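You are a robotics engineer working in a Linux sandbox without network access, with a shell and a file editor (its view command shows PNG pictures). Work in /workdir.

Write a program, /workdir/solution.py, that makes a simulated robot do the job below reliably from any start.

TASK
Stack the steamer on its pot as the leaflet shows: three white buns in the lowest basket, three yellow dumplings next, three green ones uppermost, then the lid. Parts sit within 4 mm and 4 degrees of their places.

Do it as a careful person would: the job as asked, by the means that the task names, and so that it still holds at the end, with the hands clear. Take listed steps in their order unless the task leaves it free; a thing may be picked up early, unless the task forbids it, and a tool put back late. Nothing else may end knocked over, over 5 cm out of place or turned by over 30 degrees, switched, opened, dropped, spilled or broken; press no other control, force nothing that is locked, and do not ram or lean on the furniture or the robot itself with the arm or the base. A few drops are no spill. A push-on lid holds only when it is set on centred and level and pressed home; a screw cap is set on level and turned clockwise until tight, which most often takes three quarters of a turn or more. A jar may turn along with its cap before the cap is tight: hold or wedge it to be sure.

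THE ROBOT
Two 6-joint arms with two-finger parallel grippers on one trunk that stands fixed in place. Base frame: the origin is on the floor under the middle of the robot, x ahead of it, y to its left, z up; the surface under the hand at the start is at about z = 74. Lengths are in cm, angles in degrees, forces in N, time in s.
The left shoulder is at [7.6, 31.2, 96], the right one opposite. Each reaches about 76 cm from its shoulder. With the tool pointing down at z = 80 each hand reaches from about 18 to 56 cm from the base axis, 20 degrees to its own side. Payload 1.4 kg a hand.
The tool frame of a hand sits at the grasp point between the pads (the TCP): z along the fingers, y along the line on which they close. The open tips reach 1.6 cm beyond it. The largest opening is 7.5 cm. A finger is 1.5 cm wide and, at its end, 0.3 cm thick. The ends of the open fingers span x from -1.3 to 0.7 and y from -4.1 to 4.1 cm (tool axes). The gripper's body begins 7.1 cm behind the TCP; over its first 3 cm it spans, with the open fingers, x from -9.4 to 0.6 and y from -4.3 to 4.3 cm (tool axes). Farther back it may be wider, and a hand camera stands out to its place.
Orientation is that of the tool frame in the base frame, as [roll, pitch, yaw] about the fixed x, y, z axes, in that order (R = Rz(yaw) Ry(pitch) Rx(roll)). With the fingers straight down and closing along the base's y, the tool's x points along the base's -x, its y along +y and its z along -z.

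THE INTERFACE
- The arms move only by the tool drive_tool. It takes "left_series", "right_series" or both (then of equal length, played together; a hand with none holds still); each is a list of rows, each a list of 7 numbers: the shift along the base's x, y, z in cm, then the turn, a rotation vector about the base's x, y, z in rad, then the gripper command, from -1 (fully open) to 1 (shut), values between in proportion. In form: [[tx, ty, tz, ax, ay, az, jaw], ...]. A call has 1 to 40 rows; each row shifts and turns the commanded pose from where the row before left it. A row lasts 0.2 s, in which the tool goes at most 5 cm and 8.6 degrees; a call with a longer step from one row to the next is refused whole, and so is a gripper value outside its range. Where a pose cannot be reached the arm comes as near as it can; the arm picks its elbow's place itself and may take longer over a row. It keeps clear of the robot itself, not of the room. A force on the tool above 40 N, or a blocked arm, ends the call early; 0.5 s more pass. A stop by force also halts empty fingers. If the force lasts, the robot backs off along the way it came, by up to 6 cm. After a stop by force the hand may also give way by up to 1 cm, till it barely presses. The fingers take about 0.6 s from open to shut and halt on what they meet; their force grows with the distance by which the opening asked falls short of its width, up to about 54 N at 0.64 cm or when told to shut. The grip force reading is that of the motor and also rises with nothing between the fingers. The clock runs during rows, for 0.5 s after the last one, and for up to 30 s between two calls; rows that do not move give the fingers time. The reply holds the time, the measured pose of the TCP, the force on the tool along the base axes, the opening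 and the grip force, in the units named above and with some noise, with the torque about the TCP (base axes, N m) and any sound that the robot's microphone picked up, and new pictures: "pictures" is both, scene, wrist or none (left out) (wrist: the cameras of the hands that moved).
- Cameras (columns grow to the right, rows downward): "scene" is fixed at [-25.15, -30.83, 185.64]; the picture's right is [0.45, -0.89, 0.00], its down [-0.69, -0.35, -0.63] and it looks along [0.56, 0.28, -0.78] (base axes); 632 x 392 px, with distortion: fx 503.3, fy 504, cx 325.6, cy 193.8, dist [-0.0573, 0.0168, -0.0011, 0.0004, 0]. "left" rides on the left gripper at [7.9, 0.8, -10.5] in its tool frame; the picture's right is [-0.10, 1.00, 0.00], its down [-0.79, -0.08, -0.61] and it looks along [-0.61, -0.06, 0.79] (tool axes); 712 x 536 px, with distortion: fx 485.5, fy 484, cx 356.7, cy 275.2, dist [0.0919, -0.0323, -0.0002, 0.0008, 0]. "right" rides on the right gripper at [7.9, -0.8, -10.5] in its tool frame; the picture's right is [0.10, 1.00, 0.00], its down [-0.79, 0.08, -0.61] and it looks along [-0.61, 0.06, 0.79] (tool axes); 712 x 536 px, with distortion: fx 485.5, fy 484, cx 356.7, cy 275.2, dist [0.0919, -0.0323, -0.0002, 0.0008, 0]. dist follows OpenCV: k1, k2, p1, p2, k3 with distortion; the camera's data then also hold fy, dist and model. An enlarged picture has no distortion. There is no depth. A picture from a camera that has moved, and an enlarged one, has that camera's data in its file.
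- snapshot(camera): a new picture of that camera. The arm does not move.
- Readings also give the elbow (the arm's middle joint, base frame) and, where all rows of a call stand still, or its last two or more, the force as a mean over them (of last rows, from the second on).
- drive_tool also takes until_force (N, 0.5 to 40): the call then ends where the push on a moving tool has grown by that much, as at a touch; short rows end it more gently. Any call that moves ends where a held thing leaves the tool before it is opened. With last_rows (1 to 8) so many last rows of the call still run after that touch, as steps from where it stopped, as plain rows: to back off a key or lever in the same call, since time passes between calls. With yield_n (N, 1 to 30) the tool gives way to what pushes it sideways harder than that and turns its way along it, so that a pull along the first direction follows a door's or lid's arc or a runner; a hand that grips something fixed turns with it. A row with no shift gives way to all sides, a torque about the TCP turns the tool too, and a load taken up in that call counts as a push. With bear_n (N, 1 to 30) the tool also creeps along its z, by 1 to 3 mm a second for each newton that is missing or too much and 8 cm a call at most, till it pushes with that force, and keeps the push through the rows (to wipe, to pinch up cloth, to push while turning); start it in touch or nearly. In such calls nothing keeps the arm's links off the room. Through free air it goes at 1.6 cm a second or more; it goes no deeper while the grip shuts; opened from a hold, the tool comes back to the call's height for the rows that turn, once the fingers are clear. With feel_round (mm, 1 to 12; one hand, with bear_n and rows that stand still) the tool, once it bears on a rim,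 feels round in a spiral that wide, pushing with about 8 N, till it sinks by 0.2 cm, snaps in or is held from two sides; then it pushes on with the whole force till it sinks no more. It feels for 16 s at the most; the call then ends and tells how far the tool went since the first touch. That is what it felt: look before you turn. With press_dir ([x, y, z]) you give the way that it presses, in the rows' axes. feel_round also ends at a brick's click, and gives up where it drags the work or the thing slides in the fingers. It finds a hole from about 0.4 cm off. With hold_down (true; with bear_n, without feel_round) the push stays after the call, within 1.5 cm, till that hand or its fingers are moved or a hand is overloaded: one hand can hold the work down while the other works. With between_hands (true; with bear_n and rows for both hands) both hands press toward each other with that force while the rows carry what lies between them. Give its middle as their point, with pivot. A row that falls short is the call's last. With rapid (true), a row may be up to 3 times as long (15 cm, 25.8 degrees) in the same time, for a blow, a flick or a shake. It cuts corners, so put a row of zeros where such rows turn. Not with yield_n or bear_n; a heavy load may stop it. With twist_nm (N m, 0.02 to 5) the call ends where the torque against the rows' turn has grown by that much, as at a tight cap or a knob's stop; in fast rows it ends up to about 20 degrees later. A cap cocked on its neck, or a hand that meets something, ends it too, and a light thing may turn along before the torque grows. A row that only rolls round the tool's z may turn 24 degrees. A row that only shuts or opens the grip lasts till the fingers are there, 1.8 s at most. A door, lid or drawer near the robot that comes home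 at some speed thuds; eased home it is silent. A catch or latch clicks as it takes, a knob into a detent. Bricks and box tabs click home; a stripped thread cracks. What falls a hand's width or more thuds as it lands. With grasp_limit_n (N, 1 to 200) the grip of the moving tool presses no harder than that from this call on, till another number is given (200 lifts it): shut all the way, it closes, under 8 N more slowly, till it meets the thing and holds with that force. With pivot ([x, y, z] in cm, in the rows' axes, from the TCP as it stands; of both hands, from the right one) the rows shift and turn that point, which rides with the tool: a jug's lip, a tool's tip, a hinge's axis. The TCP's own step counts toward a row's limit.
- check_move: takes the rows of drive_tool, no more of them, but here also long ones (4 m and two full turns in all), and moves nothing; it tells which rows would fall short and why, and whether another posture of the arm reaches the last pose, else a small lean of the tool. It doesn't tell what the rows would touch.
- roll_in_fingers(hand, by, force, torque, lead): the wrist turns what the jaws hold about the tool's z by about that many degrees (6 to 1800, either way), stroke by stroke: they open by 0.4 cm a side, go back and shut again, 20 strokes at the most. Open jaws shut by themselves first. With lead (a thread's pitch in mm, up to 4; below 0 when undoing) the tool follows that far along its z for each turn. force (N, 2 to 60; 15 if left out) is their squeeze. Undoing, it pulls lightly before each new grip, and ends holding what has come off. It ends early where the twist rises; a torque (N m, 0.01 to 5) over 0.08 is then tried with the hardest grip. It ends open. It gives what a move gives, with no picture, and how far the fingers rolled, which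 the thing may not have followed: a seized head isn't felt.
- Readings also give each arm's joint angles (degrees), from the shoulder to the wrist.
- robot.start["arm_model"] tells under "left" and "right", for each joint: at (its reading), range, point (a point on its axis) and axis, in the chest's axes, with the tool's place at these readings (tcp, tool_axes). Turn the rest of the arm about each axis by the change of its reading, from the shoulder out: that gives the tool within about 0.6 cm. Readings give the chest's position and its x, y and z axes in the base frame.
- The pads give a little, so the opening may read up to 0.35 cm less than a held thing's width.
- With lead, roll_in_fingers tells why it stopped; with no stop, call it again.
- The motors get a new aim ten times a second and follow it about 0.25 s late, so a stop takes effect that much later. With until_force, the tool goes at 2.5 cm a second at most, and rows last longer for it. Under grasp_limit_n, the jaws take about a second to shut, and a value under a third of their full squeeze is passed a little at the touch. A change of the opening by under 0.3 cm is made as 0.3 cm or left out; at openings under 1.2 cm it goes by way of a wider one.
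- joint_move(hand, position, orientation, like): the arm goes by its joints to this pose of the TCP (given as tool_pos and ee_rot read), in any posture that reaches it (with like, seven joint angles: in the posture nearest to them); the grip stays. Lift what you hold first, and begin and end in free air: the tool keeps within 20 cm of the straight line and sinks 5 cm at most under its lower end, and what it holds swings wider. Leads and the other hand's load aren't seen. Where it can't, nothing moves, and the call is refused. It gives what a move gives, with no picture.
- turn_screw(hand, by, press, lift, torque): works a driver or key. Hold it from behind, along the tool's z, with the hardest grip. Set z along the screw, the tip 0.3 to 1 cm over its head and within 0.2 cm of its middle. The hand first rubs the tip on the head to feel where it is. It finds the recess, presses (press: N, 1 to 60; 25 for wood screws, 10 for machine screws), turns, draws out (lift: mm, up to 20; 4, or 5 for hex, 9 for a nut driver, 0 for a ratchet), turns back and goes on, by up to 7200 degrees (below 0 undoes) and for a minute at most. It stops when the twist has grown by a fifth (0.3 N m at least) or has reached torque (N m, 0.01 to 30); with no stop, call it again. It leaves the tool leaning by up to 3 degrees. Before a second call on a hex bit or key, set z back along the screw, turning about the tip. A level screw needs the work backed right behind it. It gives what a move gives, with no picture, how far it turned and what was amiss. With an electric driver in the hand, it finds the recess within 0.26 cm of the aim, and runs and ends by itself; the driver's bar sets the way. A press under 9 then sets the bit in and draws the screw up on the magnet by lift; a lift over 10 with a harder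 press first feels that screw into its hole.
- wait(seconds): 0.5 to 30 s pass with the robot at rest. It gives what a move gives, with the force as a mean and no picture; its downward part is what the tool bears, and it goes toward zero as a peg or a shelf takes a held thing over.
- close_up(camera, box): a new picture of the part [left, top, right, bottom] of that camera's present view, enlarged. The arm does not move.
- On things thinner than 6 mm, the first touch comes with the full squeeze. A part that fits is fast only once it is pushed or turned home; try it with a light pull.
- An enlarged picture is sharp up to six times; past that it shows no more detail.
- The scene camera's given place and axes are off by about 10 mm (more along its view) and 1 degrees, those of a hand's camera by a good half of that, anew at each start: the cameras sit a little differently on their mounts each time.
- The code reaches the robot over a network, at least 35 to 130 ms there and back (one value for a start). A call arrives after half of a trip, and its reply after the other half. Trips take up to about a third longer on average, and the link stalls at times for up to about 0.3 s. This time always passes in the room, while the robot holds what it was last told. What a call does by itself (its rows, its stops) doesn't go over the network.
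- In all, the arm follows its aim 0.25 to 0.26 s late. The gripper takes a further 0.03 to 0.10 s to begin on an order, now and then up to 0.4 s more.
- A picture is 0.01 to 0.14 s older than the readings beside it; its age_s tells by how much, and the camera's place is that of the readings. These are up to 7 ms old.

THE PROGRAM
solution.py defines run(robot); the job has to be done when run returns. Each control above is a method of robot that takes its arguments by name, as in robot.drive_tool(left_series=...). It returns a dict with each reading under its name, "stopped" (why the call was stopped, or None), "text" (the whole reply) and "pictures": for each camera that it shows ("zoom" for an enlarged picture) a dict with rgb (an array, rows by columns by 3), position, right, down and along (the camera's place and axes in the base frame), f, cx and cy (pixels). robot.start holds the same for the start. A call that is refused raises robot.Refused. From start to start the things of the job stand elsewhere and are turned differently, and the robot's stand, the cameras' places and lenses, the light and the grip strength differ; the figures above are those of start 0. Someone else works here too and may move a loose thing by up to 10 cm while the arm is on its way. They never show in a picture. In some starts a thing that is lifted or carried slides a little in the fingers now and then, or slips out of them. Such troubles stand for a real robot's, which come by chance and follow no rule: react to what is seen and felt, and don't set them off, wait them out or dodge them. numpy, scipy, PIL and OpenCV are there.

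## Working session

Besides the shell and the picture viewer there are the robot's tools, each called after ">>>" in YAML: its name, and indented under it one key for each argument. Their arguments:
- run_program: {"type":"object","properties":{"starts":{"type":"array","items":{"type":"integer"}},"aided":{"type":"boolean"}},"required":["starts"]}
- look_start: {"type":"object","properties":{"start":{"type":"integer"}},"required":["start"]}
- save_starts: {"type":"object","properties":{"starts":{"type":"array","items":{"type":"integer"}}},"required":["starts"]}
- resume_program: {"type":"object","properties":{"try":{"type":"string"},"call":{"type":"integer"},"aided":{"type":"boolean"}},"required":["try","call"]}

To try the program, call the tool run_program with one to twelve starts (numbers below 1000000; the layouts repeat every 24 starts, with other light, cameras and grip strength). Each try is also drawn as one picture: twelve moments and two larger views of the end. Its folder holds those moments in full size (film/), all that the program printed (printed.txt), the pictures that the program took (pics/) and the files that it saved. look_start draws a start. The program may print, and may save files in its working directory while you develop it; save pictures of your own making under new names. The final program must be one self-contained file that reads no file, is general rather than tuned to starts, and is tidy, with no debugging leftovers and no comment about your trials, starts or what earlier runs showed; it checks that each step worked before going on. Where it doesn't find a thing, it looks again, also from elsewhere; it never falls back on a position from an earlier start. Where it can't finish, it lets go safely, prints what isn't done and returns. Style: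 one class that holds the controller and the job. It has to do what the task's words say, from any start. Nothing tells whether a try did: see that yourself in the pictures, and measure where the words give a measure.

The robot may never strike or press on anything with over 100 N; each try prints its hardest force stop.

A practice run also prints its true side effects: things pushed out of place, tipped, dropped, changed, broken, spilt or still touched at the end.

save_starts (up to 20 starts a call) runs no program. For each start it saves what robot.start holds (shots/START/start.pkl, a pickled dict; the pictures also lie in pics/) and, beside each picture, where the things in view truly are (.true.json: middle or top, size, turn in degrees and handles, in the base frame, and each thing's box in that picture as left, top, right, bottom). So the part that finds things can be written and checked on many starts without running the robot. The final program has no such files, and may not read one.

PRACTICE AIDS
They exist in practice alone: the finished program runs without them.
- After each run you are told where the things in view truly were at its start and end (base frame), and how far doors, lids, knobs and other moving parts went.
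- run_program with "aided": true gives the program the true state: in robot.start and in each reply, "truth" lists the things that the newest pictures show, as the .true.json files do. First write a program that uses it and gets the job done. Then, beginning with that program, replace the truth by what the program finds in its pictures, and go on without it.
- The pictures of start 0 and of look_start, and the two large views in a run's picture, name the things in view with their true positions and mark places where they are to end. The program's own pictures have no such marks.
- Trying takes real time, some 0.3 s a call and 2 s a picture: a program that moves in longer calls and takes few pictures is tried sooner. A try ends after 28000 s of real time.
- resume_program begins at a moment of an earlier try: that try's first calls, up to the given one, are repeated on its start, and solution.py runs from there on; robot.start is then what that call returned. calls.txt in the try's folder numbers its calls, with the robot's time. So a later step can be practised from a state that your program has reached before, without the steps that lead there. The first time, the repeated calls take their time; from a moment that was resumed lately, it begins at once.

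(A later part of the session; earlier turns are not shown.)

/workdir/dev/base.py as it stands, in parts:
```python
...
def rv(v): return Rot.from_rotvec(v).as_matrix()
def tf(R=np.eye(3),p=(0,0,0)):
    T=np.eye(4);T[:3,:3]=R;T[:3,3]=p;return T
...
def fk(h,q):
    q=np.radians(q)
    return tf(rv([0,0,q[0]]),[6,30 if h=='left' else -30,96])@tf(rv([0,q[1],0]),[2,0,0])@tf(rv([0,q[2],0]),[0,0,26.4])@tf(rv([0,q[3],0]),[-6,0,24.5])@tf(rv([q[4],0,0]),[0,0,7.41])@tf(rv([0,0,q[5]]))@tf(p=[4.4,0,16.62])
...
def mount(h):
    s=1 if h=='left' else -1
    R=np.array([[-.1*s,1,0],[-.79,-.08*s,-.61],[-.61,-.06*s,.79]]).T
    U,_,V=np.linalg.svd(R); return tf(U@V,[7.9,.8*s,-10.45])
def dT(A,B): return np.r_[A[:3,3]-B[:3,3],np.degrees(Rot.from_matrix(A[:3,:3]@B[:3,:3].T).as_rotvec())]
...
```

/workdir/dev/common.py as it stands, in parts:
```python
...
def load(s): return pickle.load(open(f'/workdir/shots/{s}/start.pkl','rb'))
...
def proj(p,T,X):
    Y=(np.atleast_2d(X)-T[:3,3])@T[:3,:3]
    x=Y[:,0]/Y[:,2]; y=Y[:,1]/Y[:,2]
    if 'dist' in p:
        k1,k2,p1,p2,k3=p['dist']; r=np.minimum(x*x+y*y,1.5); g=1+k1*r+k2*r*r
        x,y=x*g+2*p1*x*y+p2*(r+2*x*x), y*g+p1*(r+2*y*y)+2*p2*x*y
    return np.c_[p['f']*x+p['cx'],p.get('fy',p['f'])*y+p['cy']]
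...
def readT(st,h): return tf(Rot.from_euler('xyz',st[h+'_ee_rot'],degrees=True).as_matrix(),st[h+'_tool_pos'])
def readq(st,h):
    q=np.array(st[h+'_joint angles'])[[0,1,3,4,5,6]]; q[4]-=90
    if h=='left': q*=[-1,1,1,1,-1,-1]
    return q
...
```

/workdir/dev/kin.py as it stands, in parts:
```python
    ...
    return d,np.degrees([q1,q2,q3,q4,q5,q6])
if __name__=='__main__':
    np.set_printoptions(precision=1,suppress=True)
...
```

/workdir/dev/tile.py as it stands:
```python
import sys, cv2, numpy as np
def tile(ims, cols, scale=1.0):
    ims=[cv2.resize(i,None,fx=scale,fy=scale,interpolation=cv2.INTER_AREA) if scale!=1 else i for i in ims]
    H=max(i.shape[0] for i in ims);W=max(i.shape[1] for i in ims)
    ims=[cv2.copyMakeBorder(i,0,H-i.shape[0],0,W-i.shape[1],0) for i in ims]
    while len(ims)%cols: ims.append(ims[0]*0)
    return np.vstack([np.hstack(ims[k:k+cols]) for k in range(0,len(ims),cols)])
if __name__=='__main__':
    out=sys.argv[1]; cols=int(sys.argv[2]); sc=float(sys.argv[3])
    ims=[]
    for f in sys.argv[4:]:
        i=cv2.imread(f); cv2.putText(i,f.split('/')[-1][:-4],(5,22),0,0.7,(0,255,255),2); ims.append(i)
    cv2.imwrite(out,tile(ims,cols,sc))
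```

```bash
cd /workdir/dev; cat > e3.py <<'E'
from common import *
import base
for s in (9,3):
    d=pickle.load(open(f'/workdir/runs/005_start{s}/log.pkl','rb'))
    rows=[m for m in d['mv'] if m['tag'].startswith('j')]
    for j in range(6):
        R=rows[j*13:(j+1)*13]; q0=R[-1]['q']
        print(s,j,'cmd ',np.array([m['q'][j]-q0[j] for m in R]))
        print(s,j,'read',np.array([readq(m['state'],'left')[j]-q0[j] for m in R]))
        if s==9: print('     others range',np.ptp([readq(m['state'],'left') for m in R],axis=0))
import tile
d=pickle.load(open(f'/workdir/runs/005_start9/log.pkl','rb'))
cv2.imwrite('t.png',tile.tile([l['pic']['rgb'][::-1,::-1,::-1] for l in d['log'][-9:]][::-1],3,0.7))
E
python3 e3.py
```

```text
9 0 cmd  [ 0.25  0.5   0.75  1.    1.5   2.    1.5   1.    0.5   0.   -0.5  -1.    0.  ]
9 0 read [ 0.24  0.34  0.54  0.74  1.14  1.74  1.54  1.34  0.94  0.44 -0.16 -0.86 -0.46]
     others range [2.6 0.1 0.2 0.2 0.1 0.2]
9 1 cmd  [ 0.25  0.5   0.75  1.    1.5   2.    1.5   1.    0.5   0.   -0.5  -1.    0.  ]
9 1 read [-0.87 -0.47 -0.47 -0.07  0.43  1.03  0.93  0.93  0.93  0.93  0.83  0.83  0.83]
     others range [0.1 1.9 0.6 0.1 0.1 0.1]
9 2 cmd  [ 0.25  0.5   0.75  1.    1.5   2.    1.5   1.    0.5   0.   -0.5  -1.    0.  ]
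9 2 read [0.37 0.37 0.37 0.37 0.37 0.97 0.97 0.87 0.87 0.77 0.47 0.47 0.47]
     others range [0.2 0.1 0.6 0.1 0.1 0.1]
9 3 cmd  [ 0.75  1.5   2.25  3.    4.5   6.    4.5   3.    1.5   0.   -1.5  -3.    0.  ]
9 3 read [ 0.37  0.67  1.27  1.77  3.47  5.57  5.47  4.77  3.17  1.47 -0.13 -2.23 -1.63]
     others range [0.1 0.2 0.2 7.8 0.1 0. ]
9 4 cmd  [ 0.75  1.5   2.25  3.    4.5   6.    4.5   3.    1.5   0.   -1.5  -3.    0.  ]
9 4 read [ 0.09  0.69  1.39  2.29  3.39  4.89  4.69  3.79  2.19  0.79 -1.11 -2.21 -0.91]
     others range [0.2 0.  0.1 0.7 7.1 0. ]
9 5 cmd  [ 0.75  1.5   2.25  3.    4.5   6.    4.5   3.    1.5   0.   -1.5  -3.    0.  ]
9 5 read [ 0.32  0.42  1.12  1.82  3.52  4.92  4.92  4.12  2.52  0.82 -0.68 -2.28 -1.08]
     others range [0.2 0.1 0.1 0.  0.4 7.2]
3 0 cmd  [ 0.25  0.5   0.75  1.    1.5   2.    1.5   1.    0.5   0.   -0.5  -1.    0.  ]
3 0 read [ 0.14  0.34  0.34  0.54  1.04  1.44  1.34  1.14  0.64  0.24 -0.36 -0.76 -0.46]
3 1 cmd  [ 0.25  0.5   0.75  1.    1.5   2.    1.5   1.    0.5   0.   -0.5  -1.    0.  ]
3 1 read [-0.87 -0.77 -0.67 -0.37  0.43  0.53  0.53  0.53  0.43  0.43  0.43  0.33  0.43]
3 2 cmd  [ 0.25  0.5   0.75  1.    1.5   2.    1.5   1.    0.5   0.   -0.5  -1.    0.  ]
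3 2 read [0.47 0.47 0.47 0.47 0.47 1.27 1.27 1.27 1.27 0.77 0.77 0.47 0.47]
3 3 cmd  [ 0.75  1.5   2.25  3.    4.5   6.    4.5   3.    1.5   0.   -1.5  -3.    0.  ]
3 3 read [ 0.37  0.57  1.27  1.97  3.27  4.97  4.97  3.97  2.77  0.97 -0.53 -2.23 -1.03]
3 4 cmd  [ 0.75  1.5   2.25  3.    4.5   6.    4.5   3.    1.5   0.   -1.5  -3.    0.  ]
3 4 read [-0.01  0.49  1.59  2.09  3.79  4.79  4.79  3.89  2.09  0.59 -0.81 -2.71 -0.61]
3 5 cmd  [ 0.75  1.5   2.25  3.    4.5   6.    4.5   3.    1.5   0.   -1.5  -3.    0.  ]
3 5 read [ 0.62  0.62  1.32  2.22  3.62  5.22  5.12  4.22  2.62  1.02 -0.48 -2.08 -0.78]
```

View /workdir/dev/t.png

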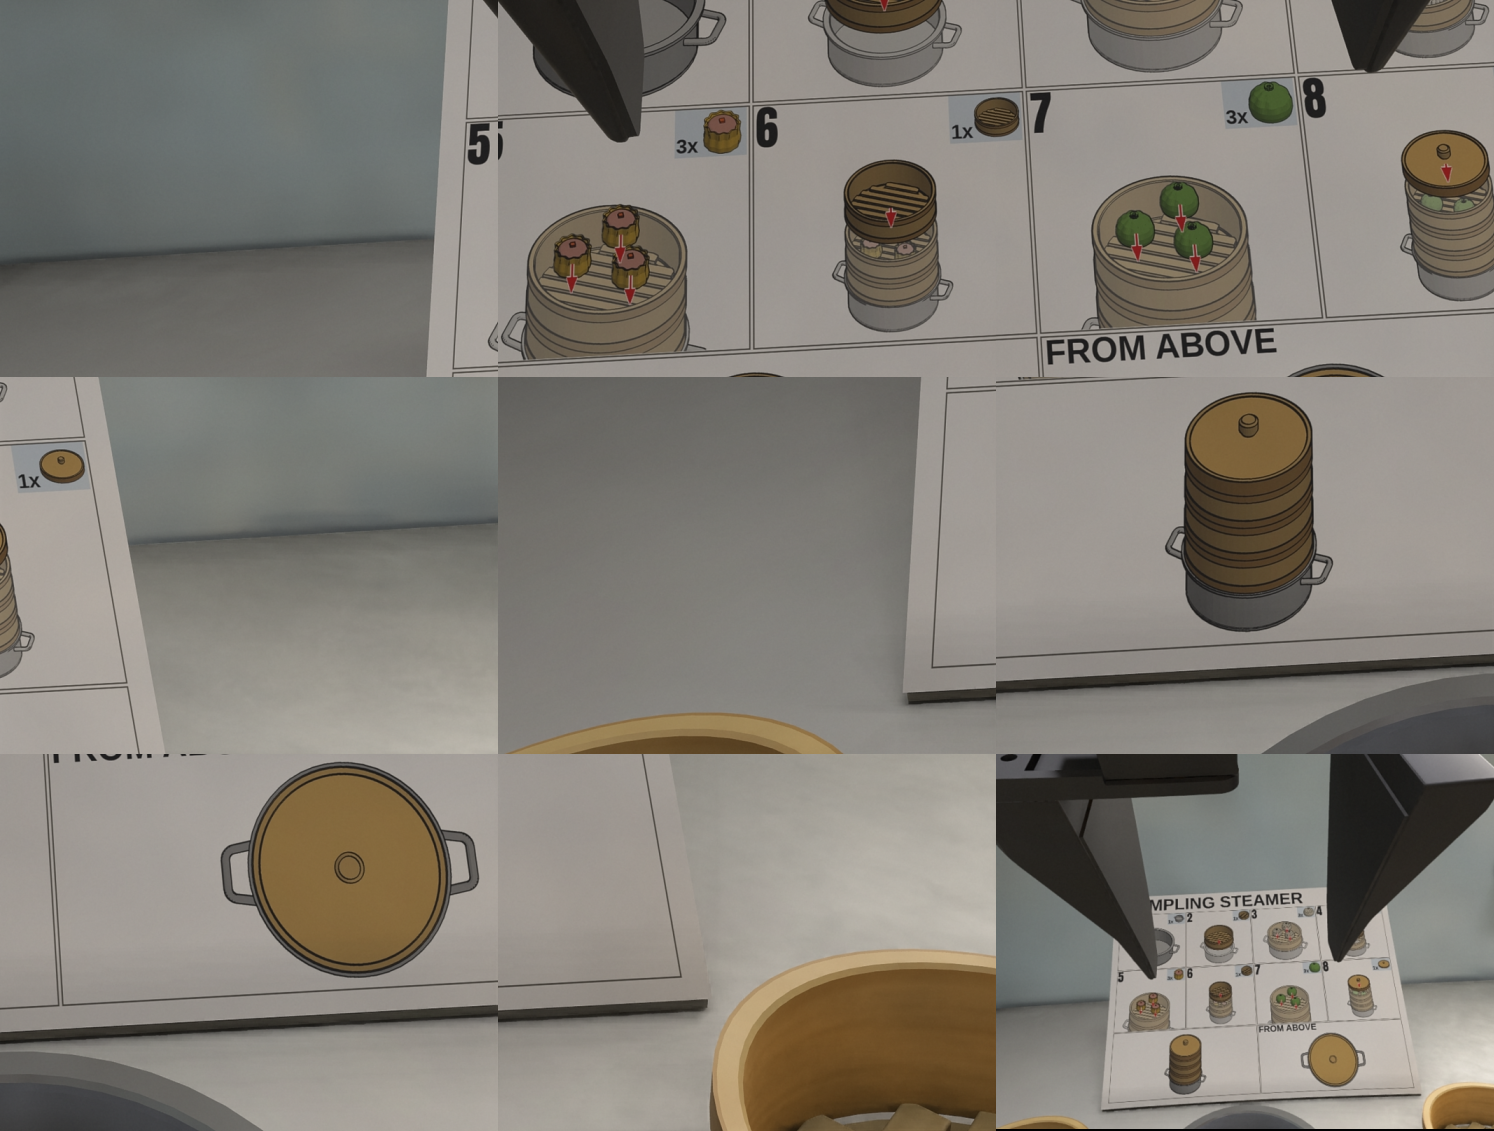

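```bash
cd /workdir/dev; cat > e4.py <<'E'
from common import *
import tile
d=pickle.load(open(f'/workdir/runs/005_start3/log.pkl','rb'))
cv2.imwrite('t.png',tile.tile([d['log'][i]['pic']['rgb'][:,:,::-1] for i in (0,1,3,6,26,31)],2,1))
E
python3 e4.py
```

```text
(no output)
```

View /workdir/dev/t.png

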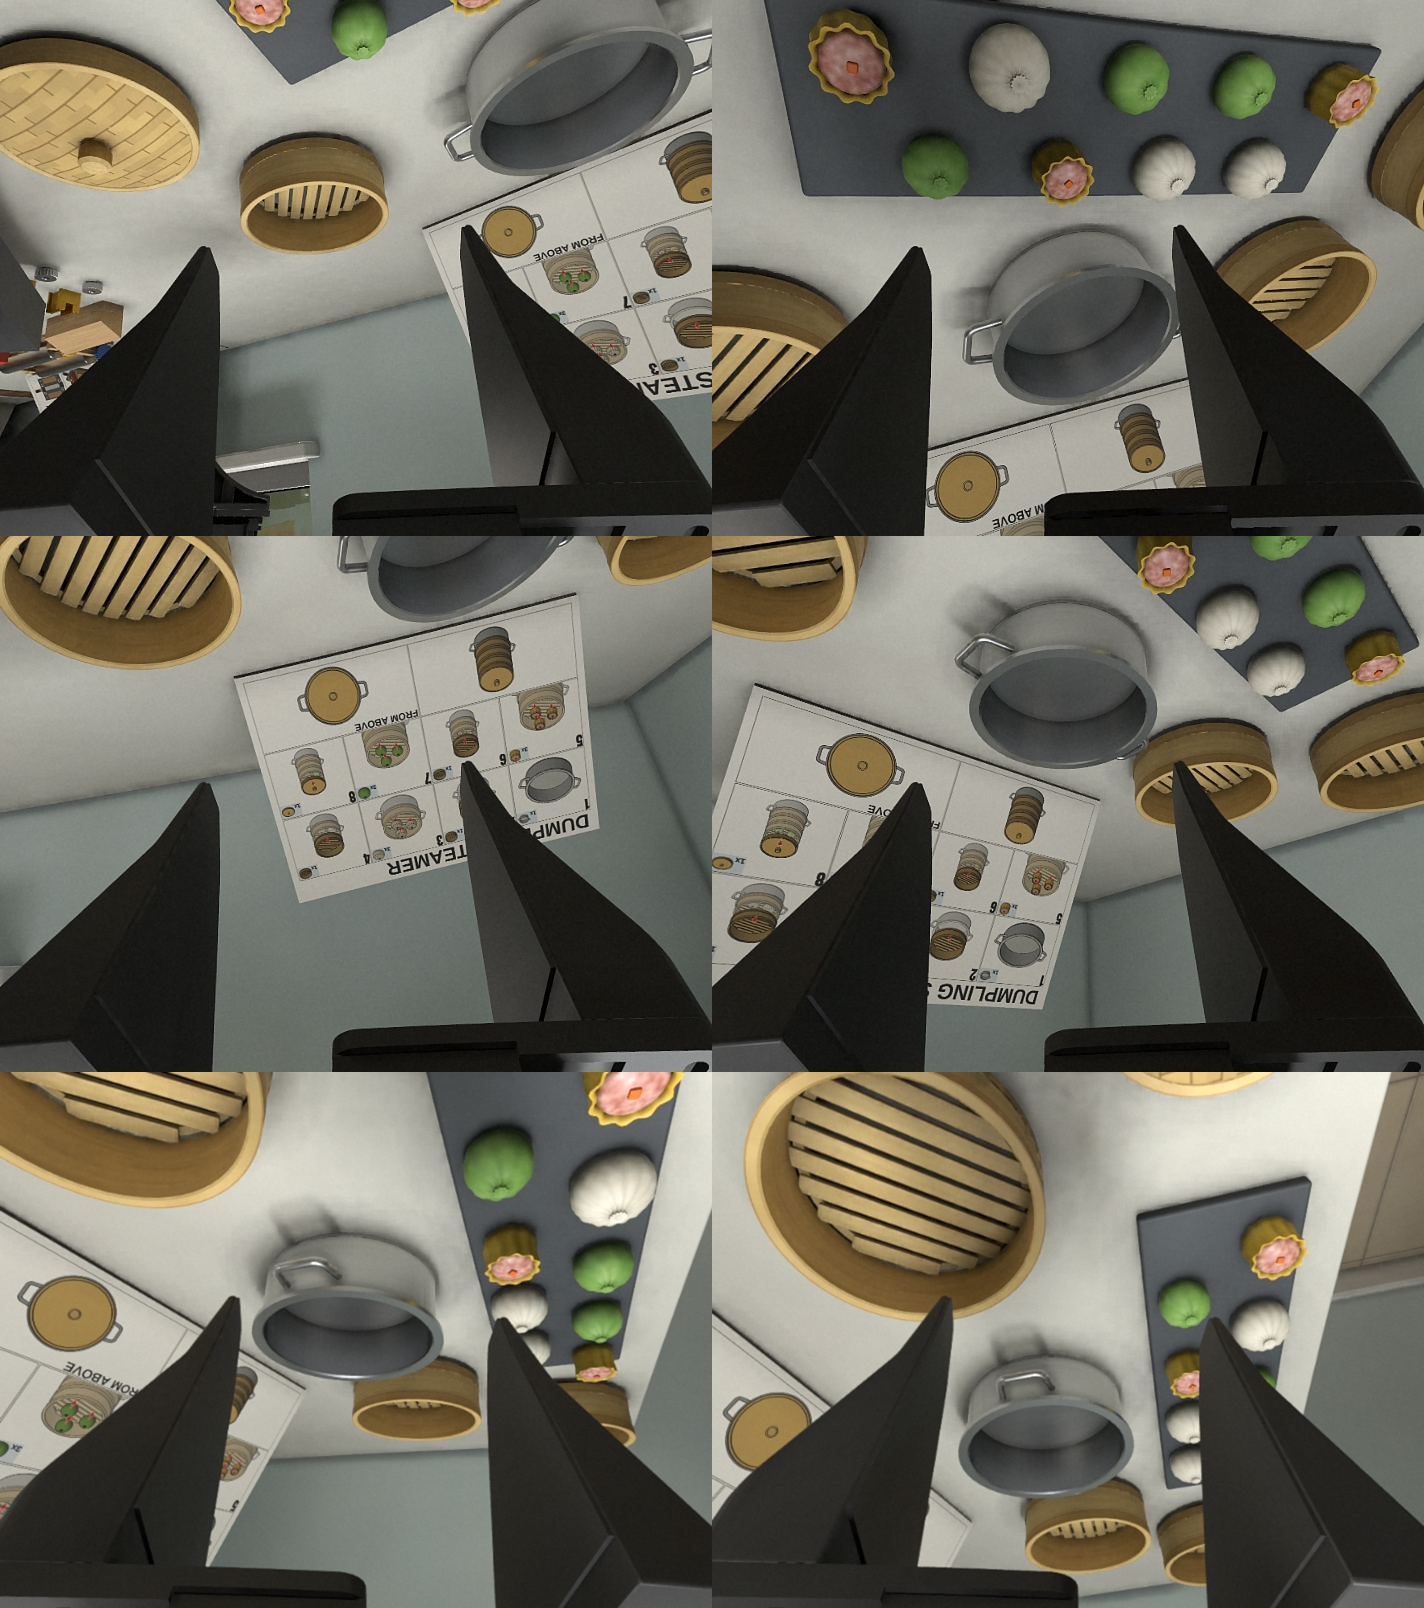

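```bash
cd /workdir/dev; cat > cal.py <<'E'
from common import *
import base, sys
from scipy import ndimage as ndi
def chroma(rgb):
    f=np.log(cv2.GaussianBlur(rgb.astype(np.float32),(0,0),0.8)+6)
    u=f[...,0]-f[...,1]; v=f[...,2]-f[...,1]; L=f.mean(2)
    m=(L>np.log(90))&(abs(u)<.25)&(abs(v)<.3)
    u0,v0=np.median(u[m]),np.median(v[m])
    return u-u0,v-v0,L
def blobs(m,amin=150):
    n,lab,st,ce=cv2.connectedComponentsWithStats(cv2.morphologyEx(m.astype(np.uint8),cv2.MORPH_CLOSE,np.ones((5,5))))
    return [ce[i] for i in range(1,n) if st[i,4]>amin and st[i,0]>0 and st[i,1]>0 and st[i,0]+st[i,2]<m.shape[1] and st[i,4]>.62*st[i,2]*st[i,3]]
def getdata(run):
    d=pickle.load(open(f'/workdir/runs/{run}/log.pkl','rb'))
    T={}
    for t in d['start']['truth']+sum([l['truth'] for l in d['log'] if l.get('truth')],[]): T[t['name'],tuple(t['centre'])]=t
    L=[l for l in d['log'] if l['cam']!='zoom']
    for l in L:
        l['q']=readq(l['state'],l['cam']); l['read']=readT(l['state'],l['cam']); l['uvL']=chroma(l['pic']['rgb'])
    return d,list(T.values()),L
def delta(x): return tf(rv(np.radians(x[3:6])),x[:3])
def coarse(T,L,h):
    obs=[]
    for l in L:
        if l['cam']!=h: continue
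        u,v,_=l['uvL']
        for name,m,dz in (('cabbage',(u<-.18)&(v<-.35),-.1),('shumai',(u>.2)&(v>-.2),1.1)):
            X=np.array([t['centre'] for t in T if name in t['name']])+[0,0,dz]
            for b in blobs(m): obs.append((l,X,b))
    def cam(l,x): return fk(h,l['q']+x[:6])@base.mount(h)@delta(x[6:])
    def res(x):
        r=[]
        for l,X,b in obs:
            e=proj(l['pic'],cam(l,x),X)-b; r.append(e[np.argmin((e**2).sum(1))])
        return np.r_[np.ravel(r)/3,x[:6]/2,x[6:9]/.5,x[9:]/1]
    x=np.zeros(12)
    for sc in (10,3,1): x=least_squares(res,x,loss='cauchy',f_scale=sc).x
    print(h,len(obs),x,np.median(abs(res(x)[:-12]*3)))
    for l in L:
        if l['cam']==h: l['C']=cam(l,x)
def circ(c,r,z,n=120):
    a=np.arange(n)*2*np.pi/n; e=np.c_[np.cos(a),np.sin(a),0*a]
    return np.array([c[0],c[1],z])+r*e,np.c_[-e[:,1],e[:,0],0*a],e
def curves(T,C,G):
    out=[]
    for t in T:
        c=t['centre']
        k={'steamer basket':'b','steamer pot':'p','steamer lid':'l'}.get(t['name'])
        if k:
            for nm in G:
                if nm[0]!=k: continue
                X,D,e=circ(c,*G[nm]); facing=np.einsum('ij,ij->i',e,C[:3,3]-X)
                m=facing>2 if 'foot' in nm else facing<-1 if 'far' in nm else facing>1 if 'near' in nm else facing==facing
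                out+=[(nm,c,np.nonzero(m)[0])]
        if 'board' in t['name']: pass
    return out
def measure(l,X,D,W):
    p=l['pic'];C=l['C'];U=proj(p,C,X);V=proj(p,C,X+.05*D)-U;V/=np.linalg.norm(V,axis=1)[:,None];N=np.c_[V[:,1],-V[:,0]]
    s=np.arange(-W-1,W+1.1,.5)
    if 'f' not in l: l['f']=cv2.GaussianBlur(np.sqrt(p['rgb'].astype(np.float32)),(0,0),.7)
    P=U[:,None]+s[None,:,None]*N[:,None]
    prof=sum(cv2.remap(l['f'],(P[...,0]+k*V[:,0:1]).astype(np.float32),(P[...,1]+k*V[:,1:2]).astype(np.float32),cv2.INTER_LINEAR) for k in (-2,0,2))/3
    g=np.linalg.norm(prof[:,2:]-prof[:,:-2],axis=2); s=s[1:-1]
    i=np.argmax(g[:,1:-1]*np.exp(-.5*(s[1:-1]/W)**2),1)+1; k=np.arange(len(X))
    a,b,c=g[k,i-1],g[k,i],g[k,i+1]; off=s[i]+.25*(a-c)/np.minimum(a-2*b+c,-1e-6)
    ok=(b>.25)&(b>=a)&(b>=c)&(P[...,0].min(1)>2)&(P[...,1].min(1)>2)&(P[...,0].max(1)<709)&(P[...,1].max(1)<533)&(prof.mean(2).min(1)>6)&(((X-C[:3,3])@C[:3,2])>5)
    return ok,U+off[:,None]*N,N
G={'b_outfar':[7.87,79.75],'b_outnear':[7.8,79.8],'b_in':[7.25,79.8],'b_foot':[7.9,74.05],'p_outfar':[8.3,80],'p_outnear':[8.3,80],'p_in':[7.3,80],'l_outfar':[7.85,77],'l_foot':[7.9,74.05]}
def refine(T,l,Ws=(8,5,3,2)):
    C0=l['C'].copy()
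    for W in Ws:
        M=[]
        for nm,c,idx in curves(T,l['C'],G):
            if not len(idx): continue
            X,D,e=circ(c,*G[nm]); ok,U,N=measure(l,X[idx],D[idx],W)
            if ok.sum()>5: M.append((nm,c,idx[ok],U[ok],N[ok]))
        if not M: l['M']=[];l['n']=0;return
        X=np.vstack([circ(c,*G[nm])[0][i] for nm,c,i,_,_ in M]);U=np.vstack([m[3] for m in M]);N=np.vstack([m[4] for m in M])
        C=l['C']
        f=lambda x:np.r_[((proj(l['pic'],C@delta(x),X)-U)*N).sum(1),dT(C@delta(x),C0)*.5]
        s=least_squares(f,np.zeros(6),loss='cauchy',f_scale=W/5); l['C']=C@delta(s.x)
    l['M']=M; l['n']=(abs(s.fun)<.7).sum(); l['med']=np.median(abs(s.fun)); l['sd']=np.sqrt(np.diag(np.linalg.inv(s.jac.T@s.jac)))
def draw(T,l):
    im=l['pic']['rgb'][...,::-1].copy()
    for nm,c,idx in curves(T,l['C'],G):
        for u in proj(l['pic'],l['C'],circ(c,*G[nm])[0][idx]):
            if abs(u).max()<2000: cv2.circle(im,tuple((u*16).astype(int)),12,(0,0,255),-1,cv2.LINE_AA,4)
    return im
if __name__=='__main__':
    import tile
    out={}
    for run in ('005_start3','005_start9','005_start14'):
        d,T,L=getdata(run)
        for h in ('left','right'): coarse(T,L,h)
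        for l in L: refine(T,l)
        print([(l['n'],round(l.get('med',9),2)) for l in L].__repr__().replace('np.int64','').replace('np.float64',''))
        if run=='005_start3': cv2.imwrite('t.png',tile.tile([draw(T,L[i]) for i in (0,1,3,6,26,31)],2,1))
        for l in L: l.pop('uvL'); l.pop('f',None)
        out[run]=(d['mv'],T,L)
    pickle.dump(out,open('cal.pkl','wb'))
E
time python3 cal.py
```

```text
left 66 [-0.05 -0.34  0.49 -2.32 -0.14 -0.72  0.26 -0.07 -1.2  -0.42  0.77 -0.07] 1.502945866870121
right 75 [ 0.42  0.62 -1.    1.43  1.6   1.06 -0.51 -0.09 -0.03  0.19 -0.08  0.72] 1.3655074185274856
[((314), (0.35)), ((270), (0.36)), ((448), (0.26)), ((218), (0.42)), ((341), (0.33)), ((371), (0.2)), ((371), (0.31)), ((363), (0.29)), ((361), (0.35)), ((403), (0.33)), ((427), (0.27)), ((426), (0.3)), ((442), (0.33)), ((225), (0.31)), ((437), (0.29)), ((257), (0.36)), ((386), (0.34)), ((494), (0.3)), ((387), (0.22)), ((385), (0.22)), ((331), (0.24)), ((322), (0.27)), ((335), (0.24)), ((347), (0.24)), ((337), (0.28)), ((348), (0.25)), ((360), (0.25)), ((402), (0.27)), ((317), (0.25)), ((301), (0.27)), ((338), (0.28)), ((458), (0.23)), ((457), (0.3)), ((429), (0.19)), ((413), (0.22)), ((372), (0.39)), ((372), (0.34)), ((493), (0.31)), ((282), (0.38)), ((401), (0.28)), ((404), (0.21)), ((370), (0.32)), ((318), (0.33)), ((386), (0.19)), ((351), (0.19)), ((387), (0.29)), ((394), (0.25)), ((402), (0.27)), ((35), (0.23))]
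left 74 [ 0.03 -0.15 -0.24  0.79 -0.39 -0.62  0.19  0.05 -0.23  0.05 -0.08 -0.56] 1.4329713961304478
right 78 [-0.45  0.25 -0.13  0.14 -1.51 -3.23  0.26 -0.25  0.17 -0.4   0.49 -0.2 ] 1.4310209886450878
[((265), (0.34)), ((233), (0.36)), ((433), (0.31)), ((273), (0.32)), ((355), (0.35)), ((387), (0.17)), ((414), (0.29)), ((351), (0.22)), ((386), (0.35)), ((442), (0.32)), ((412), (0.19)), ((405), (0.31)), ((464), (0.31)), ((162), (0.33)), ((431), (0.36)), ((195), (0.35)), ((375), (0.27)), ((455), (0.35)), ((368), (0.2)), ((427), (0.28)), ((332), (0.27)), ((284), (0.3)), ((333), (0.35)), ((360), (0.2)), ((426), (0.27)), ((428), (0.22)), ((442), (0.34)), ((550), (0.32)), ((473), (0.28)), ((278), (0.26)), ((400), (0.28)), ((490), (0.29)), ((463), (0.35)), ((452), (0.2)), ((466), (0.25)), ((472), (0.31)), ((475), (0.38)), ((578), (0.26)), ((406), (0.33)), ((461), (0.23)), ((470), (0.23)), ((424), (0.26)), ((424), (0.33)), ((461), (0.19)), ((398), (0.28)), ((476), (0.27)), ((440), (0.29)), ((504), (0.35)), ((44), (0.22))]
left 53 [-0.21  0.13 -0.32 -0.57 -0.25  0.2   0.33  0.28  0.17 -0.29  0.15 -0.06] 1.358051851094416
right 59 [-0.65  0.71 -0.37  1.4  -0.52 -1.47  0.23  0.82  0.79 -0.59  0.91 -0.12] 1.5031688818930817
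[((259), (0.39)), ((205), (0.28)), ((416), (0.28)), ((230), (0.26)), ((343), (0.37)), ((305), (0.25)), ((338), (0.4)), ((344), (0.29)), ((373), (0.36)), ((382), (0.32)), ((380), (0.22)), ((397), (0.25)), ((466), (0.39)), ((181), (0.39)), ((403), (0.28)), ((232), (0.23)), ((349), (0.34)), ((456), (0.31)), ((322), (0.15)), ((394), (0.25)), ((323), (0.24)), ((306), (0.27)), ((314), (0.27)), ((350), (0.19)), ((332), (0.16)), ((319), (0.17)), ((324), (0.21)), ((417), (0.29)), ((311), (0.32)), ((155), (0.35)), ((319), (0.29)), ((411), (0.34)), ((437), (0.19)), ((388), (0.21)), ((372), (0.25)), ((363), (0.21)), ((356), (0.26)), ((452), (0.29)), ((270), (0.47)), ((368), (0.2)), ((422), (0.22)), ((365), (0.39)), ((345), (0.28)), ((352), (0.16)), ((339), (0.24)), ((381), (0.33)), ((366), (0.21)), ((405), (0.31)), ((53), (0.08))]
real	0m21.089s
user	0m20.168s
sys	0m1.096s
```

View /workdir/dev/t.png

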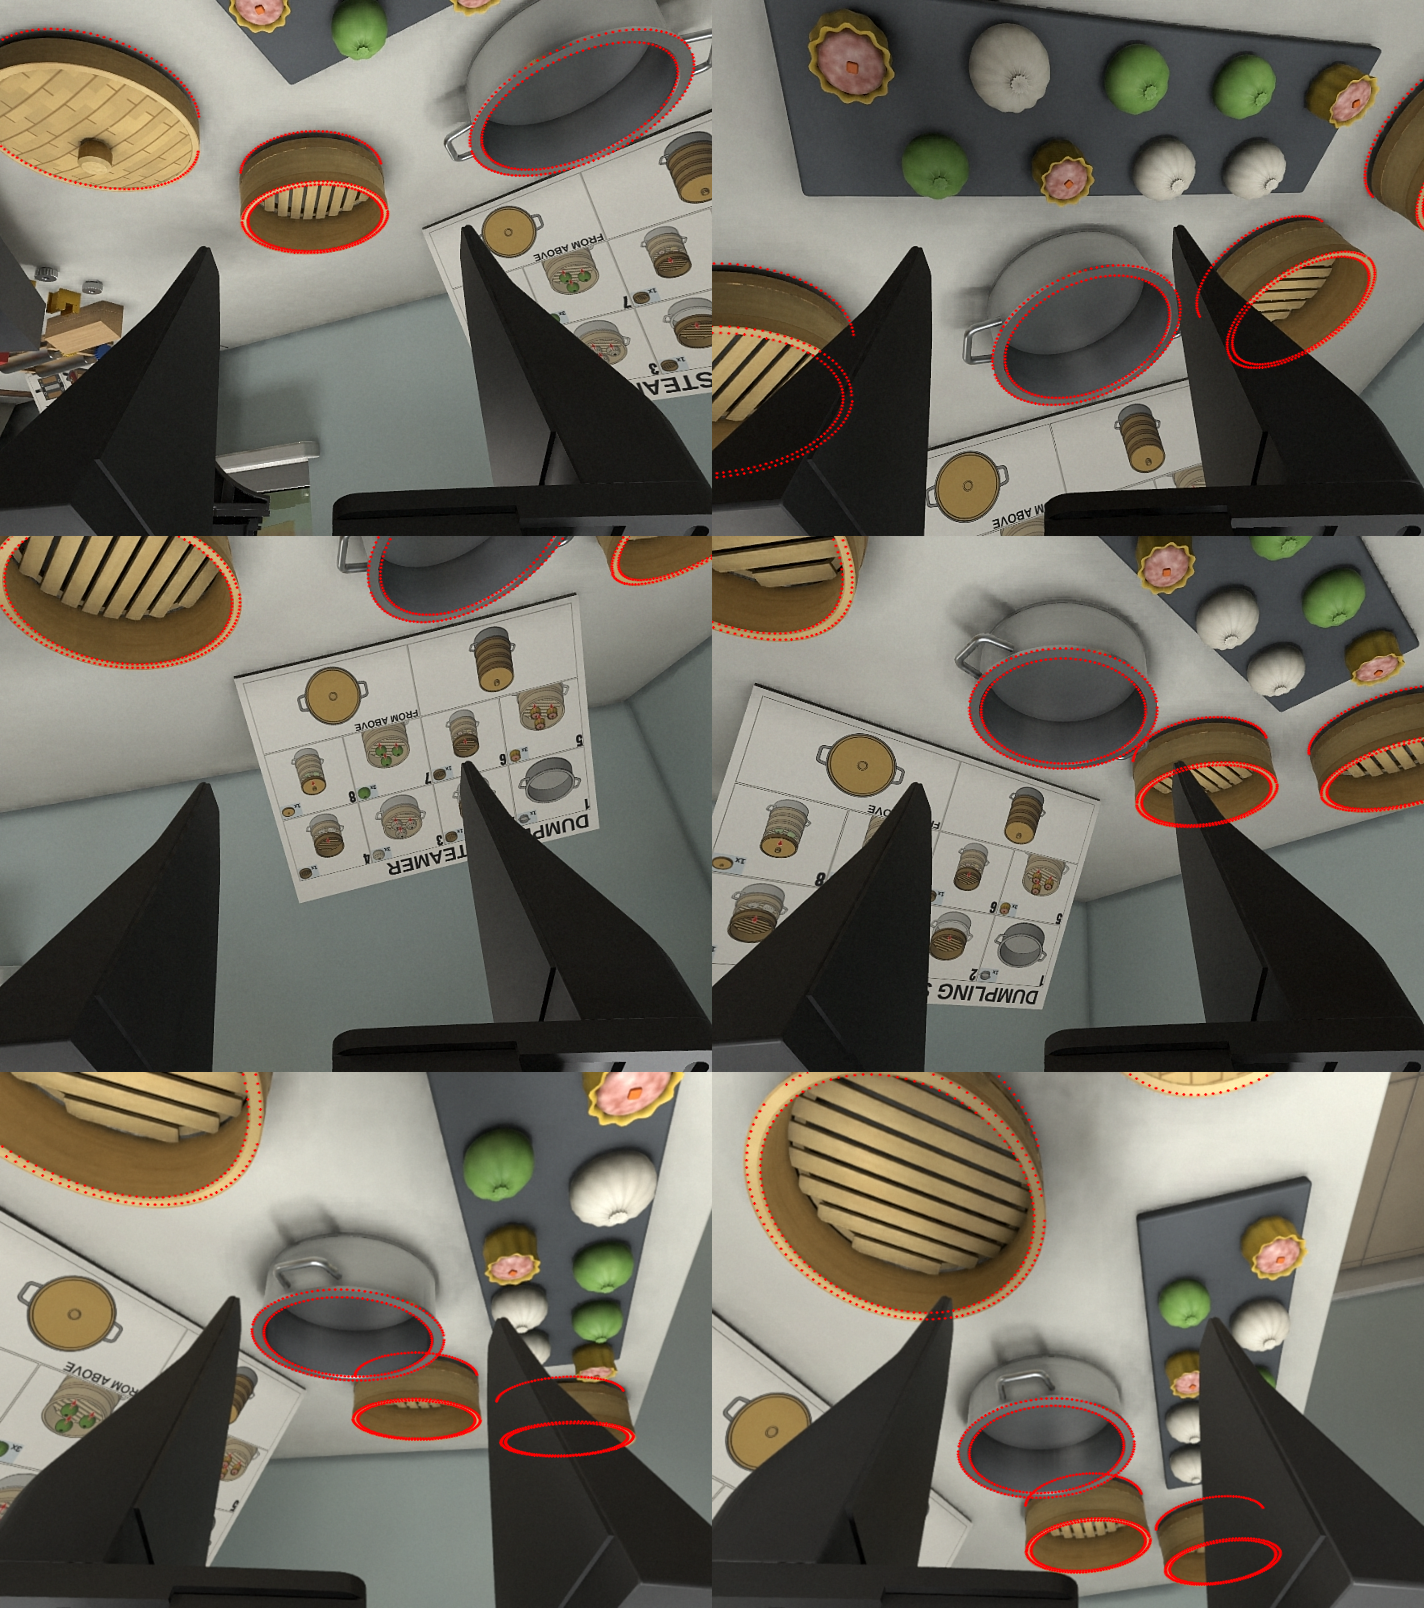

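```bash
cd /workdir/dev; python3 - <<'E'
import cv2, numpy as np
a=cv2.imread('../runs/004_start9/pics/030_right.png')[0:200,100:712][::-1,::-1]
b=cv2.imread('../runs/004_start9/pics/028_right.png')[0:230,100:712][::-1,::-1]
c=np.vstack([a,b]); c=(255*(c/255.)**.7).astype(np.uint8)
cv2.imwrite('t.png',cv2.resize(c,None,fx=2.4,fy=2.4,interpolation=cv2.INTER_CUBIC))
E
```

```text
(no output)
```

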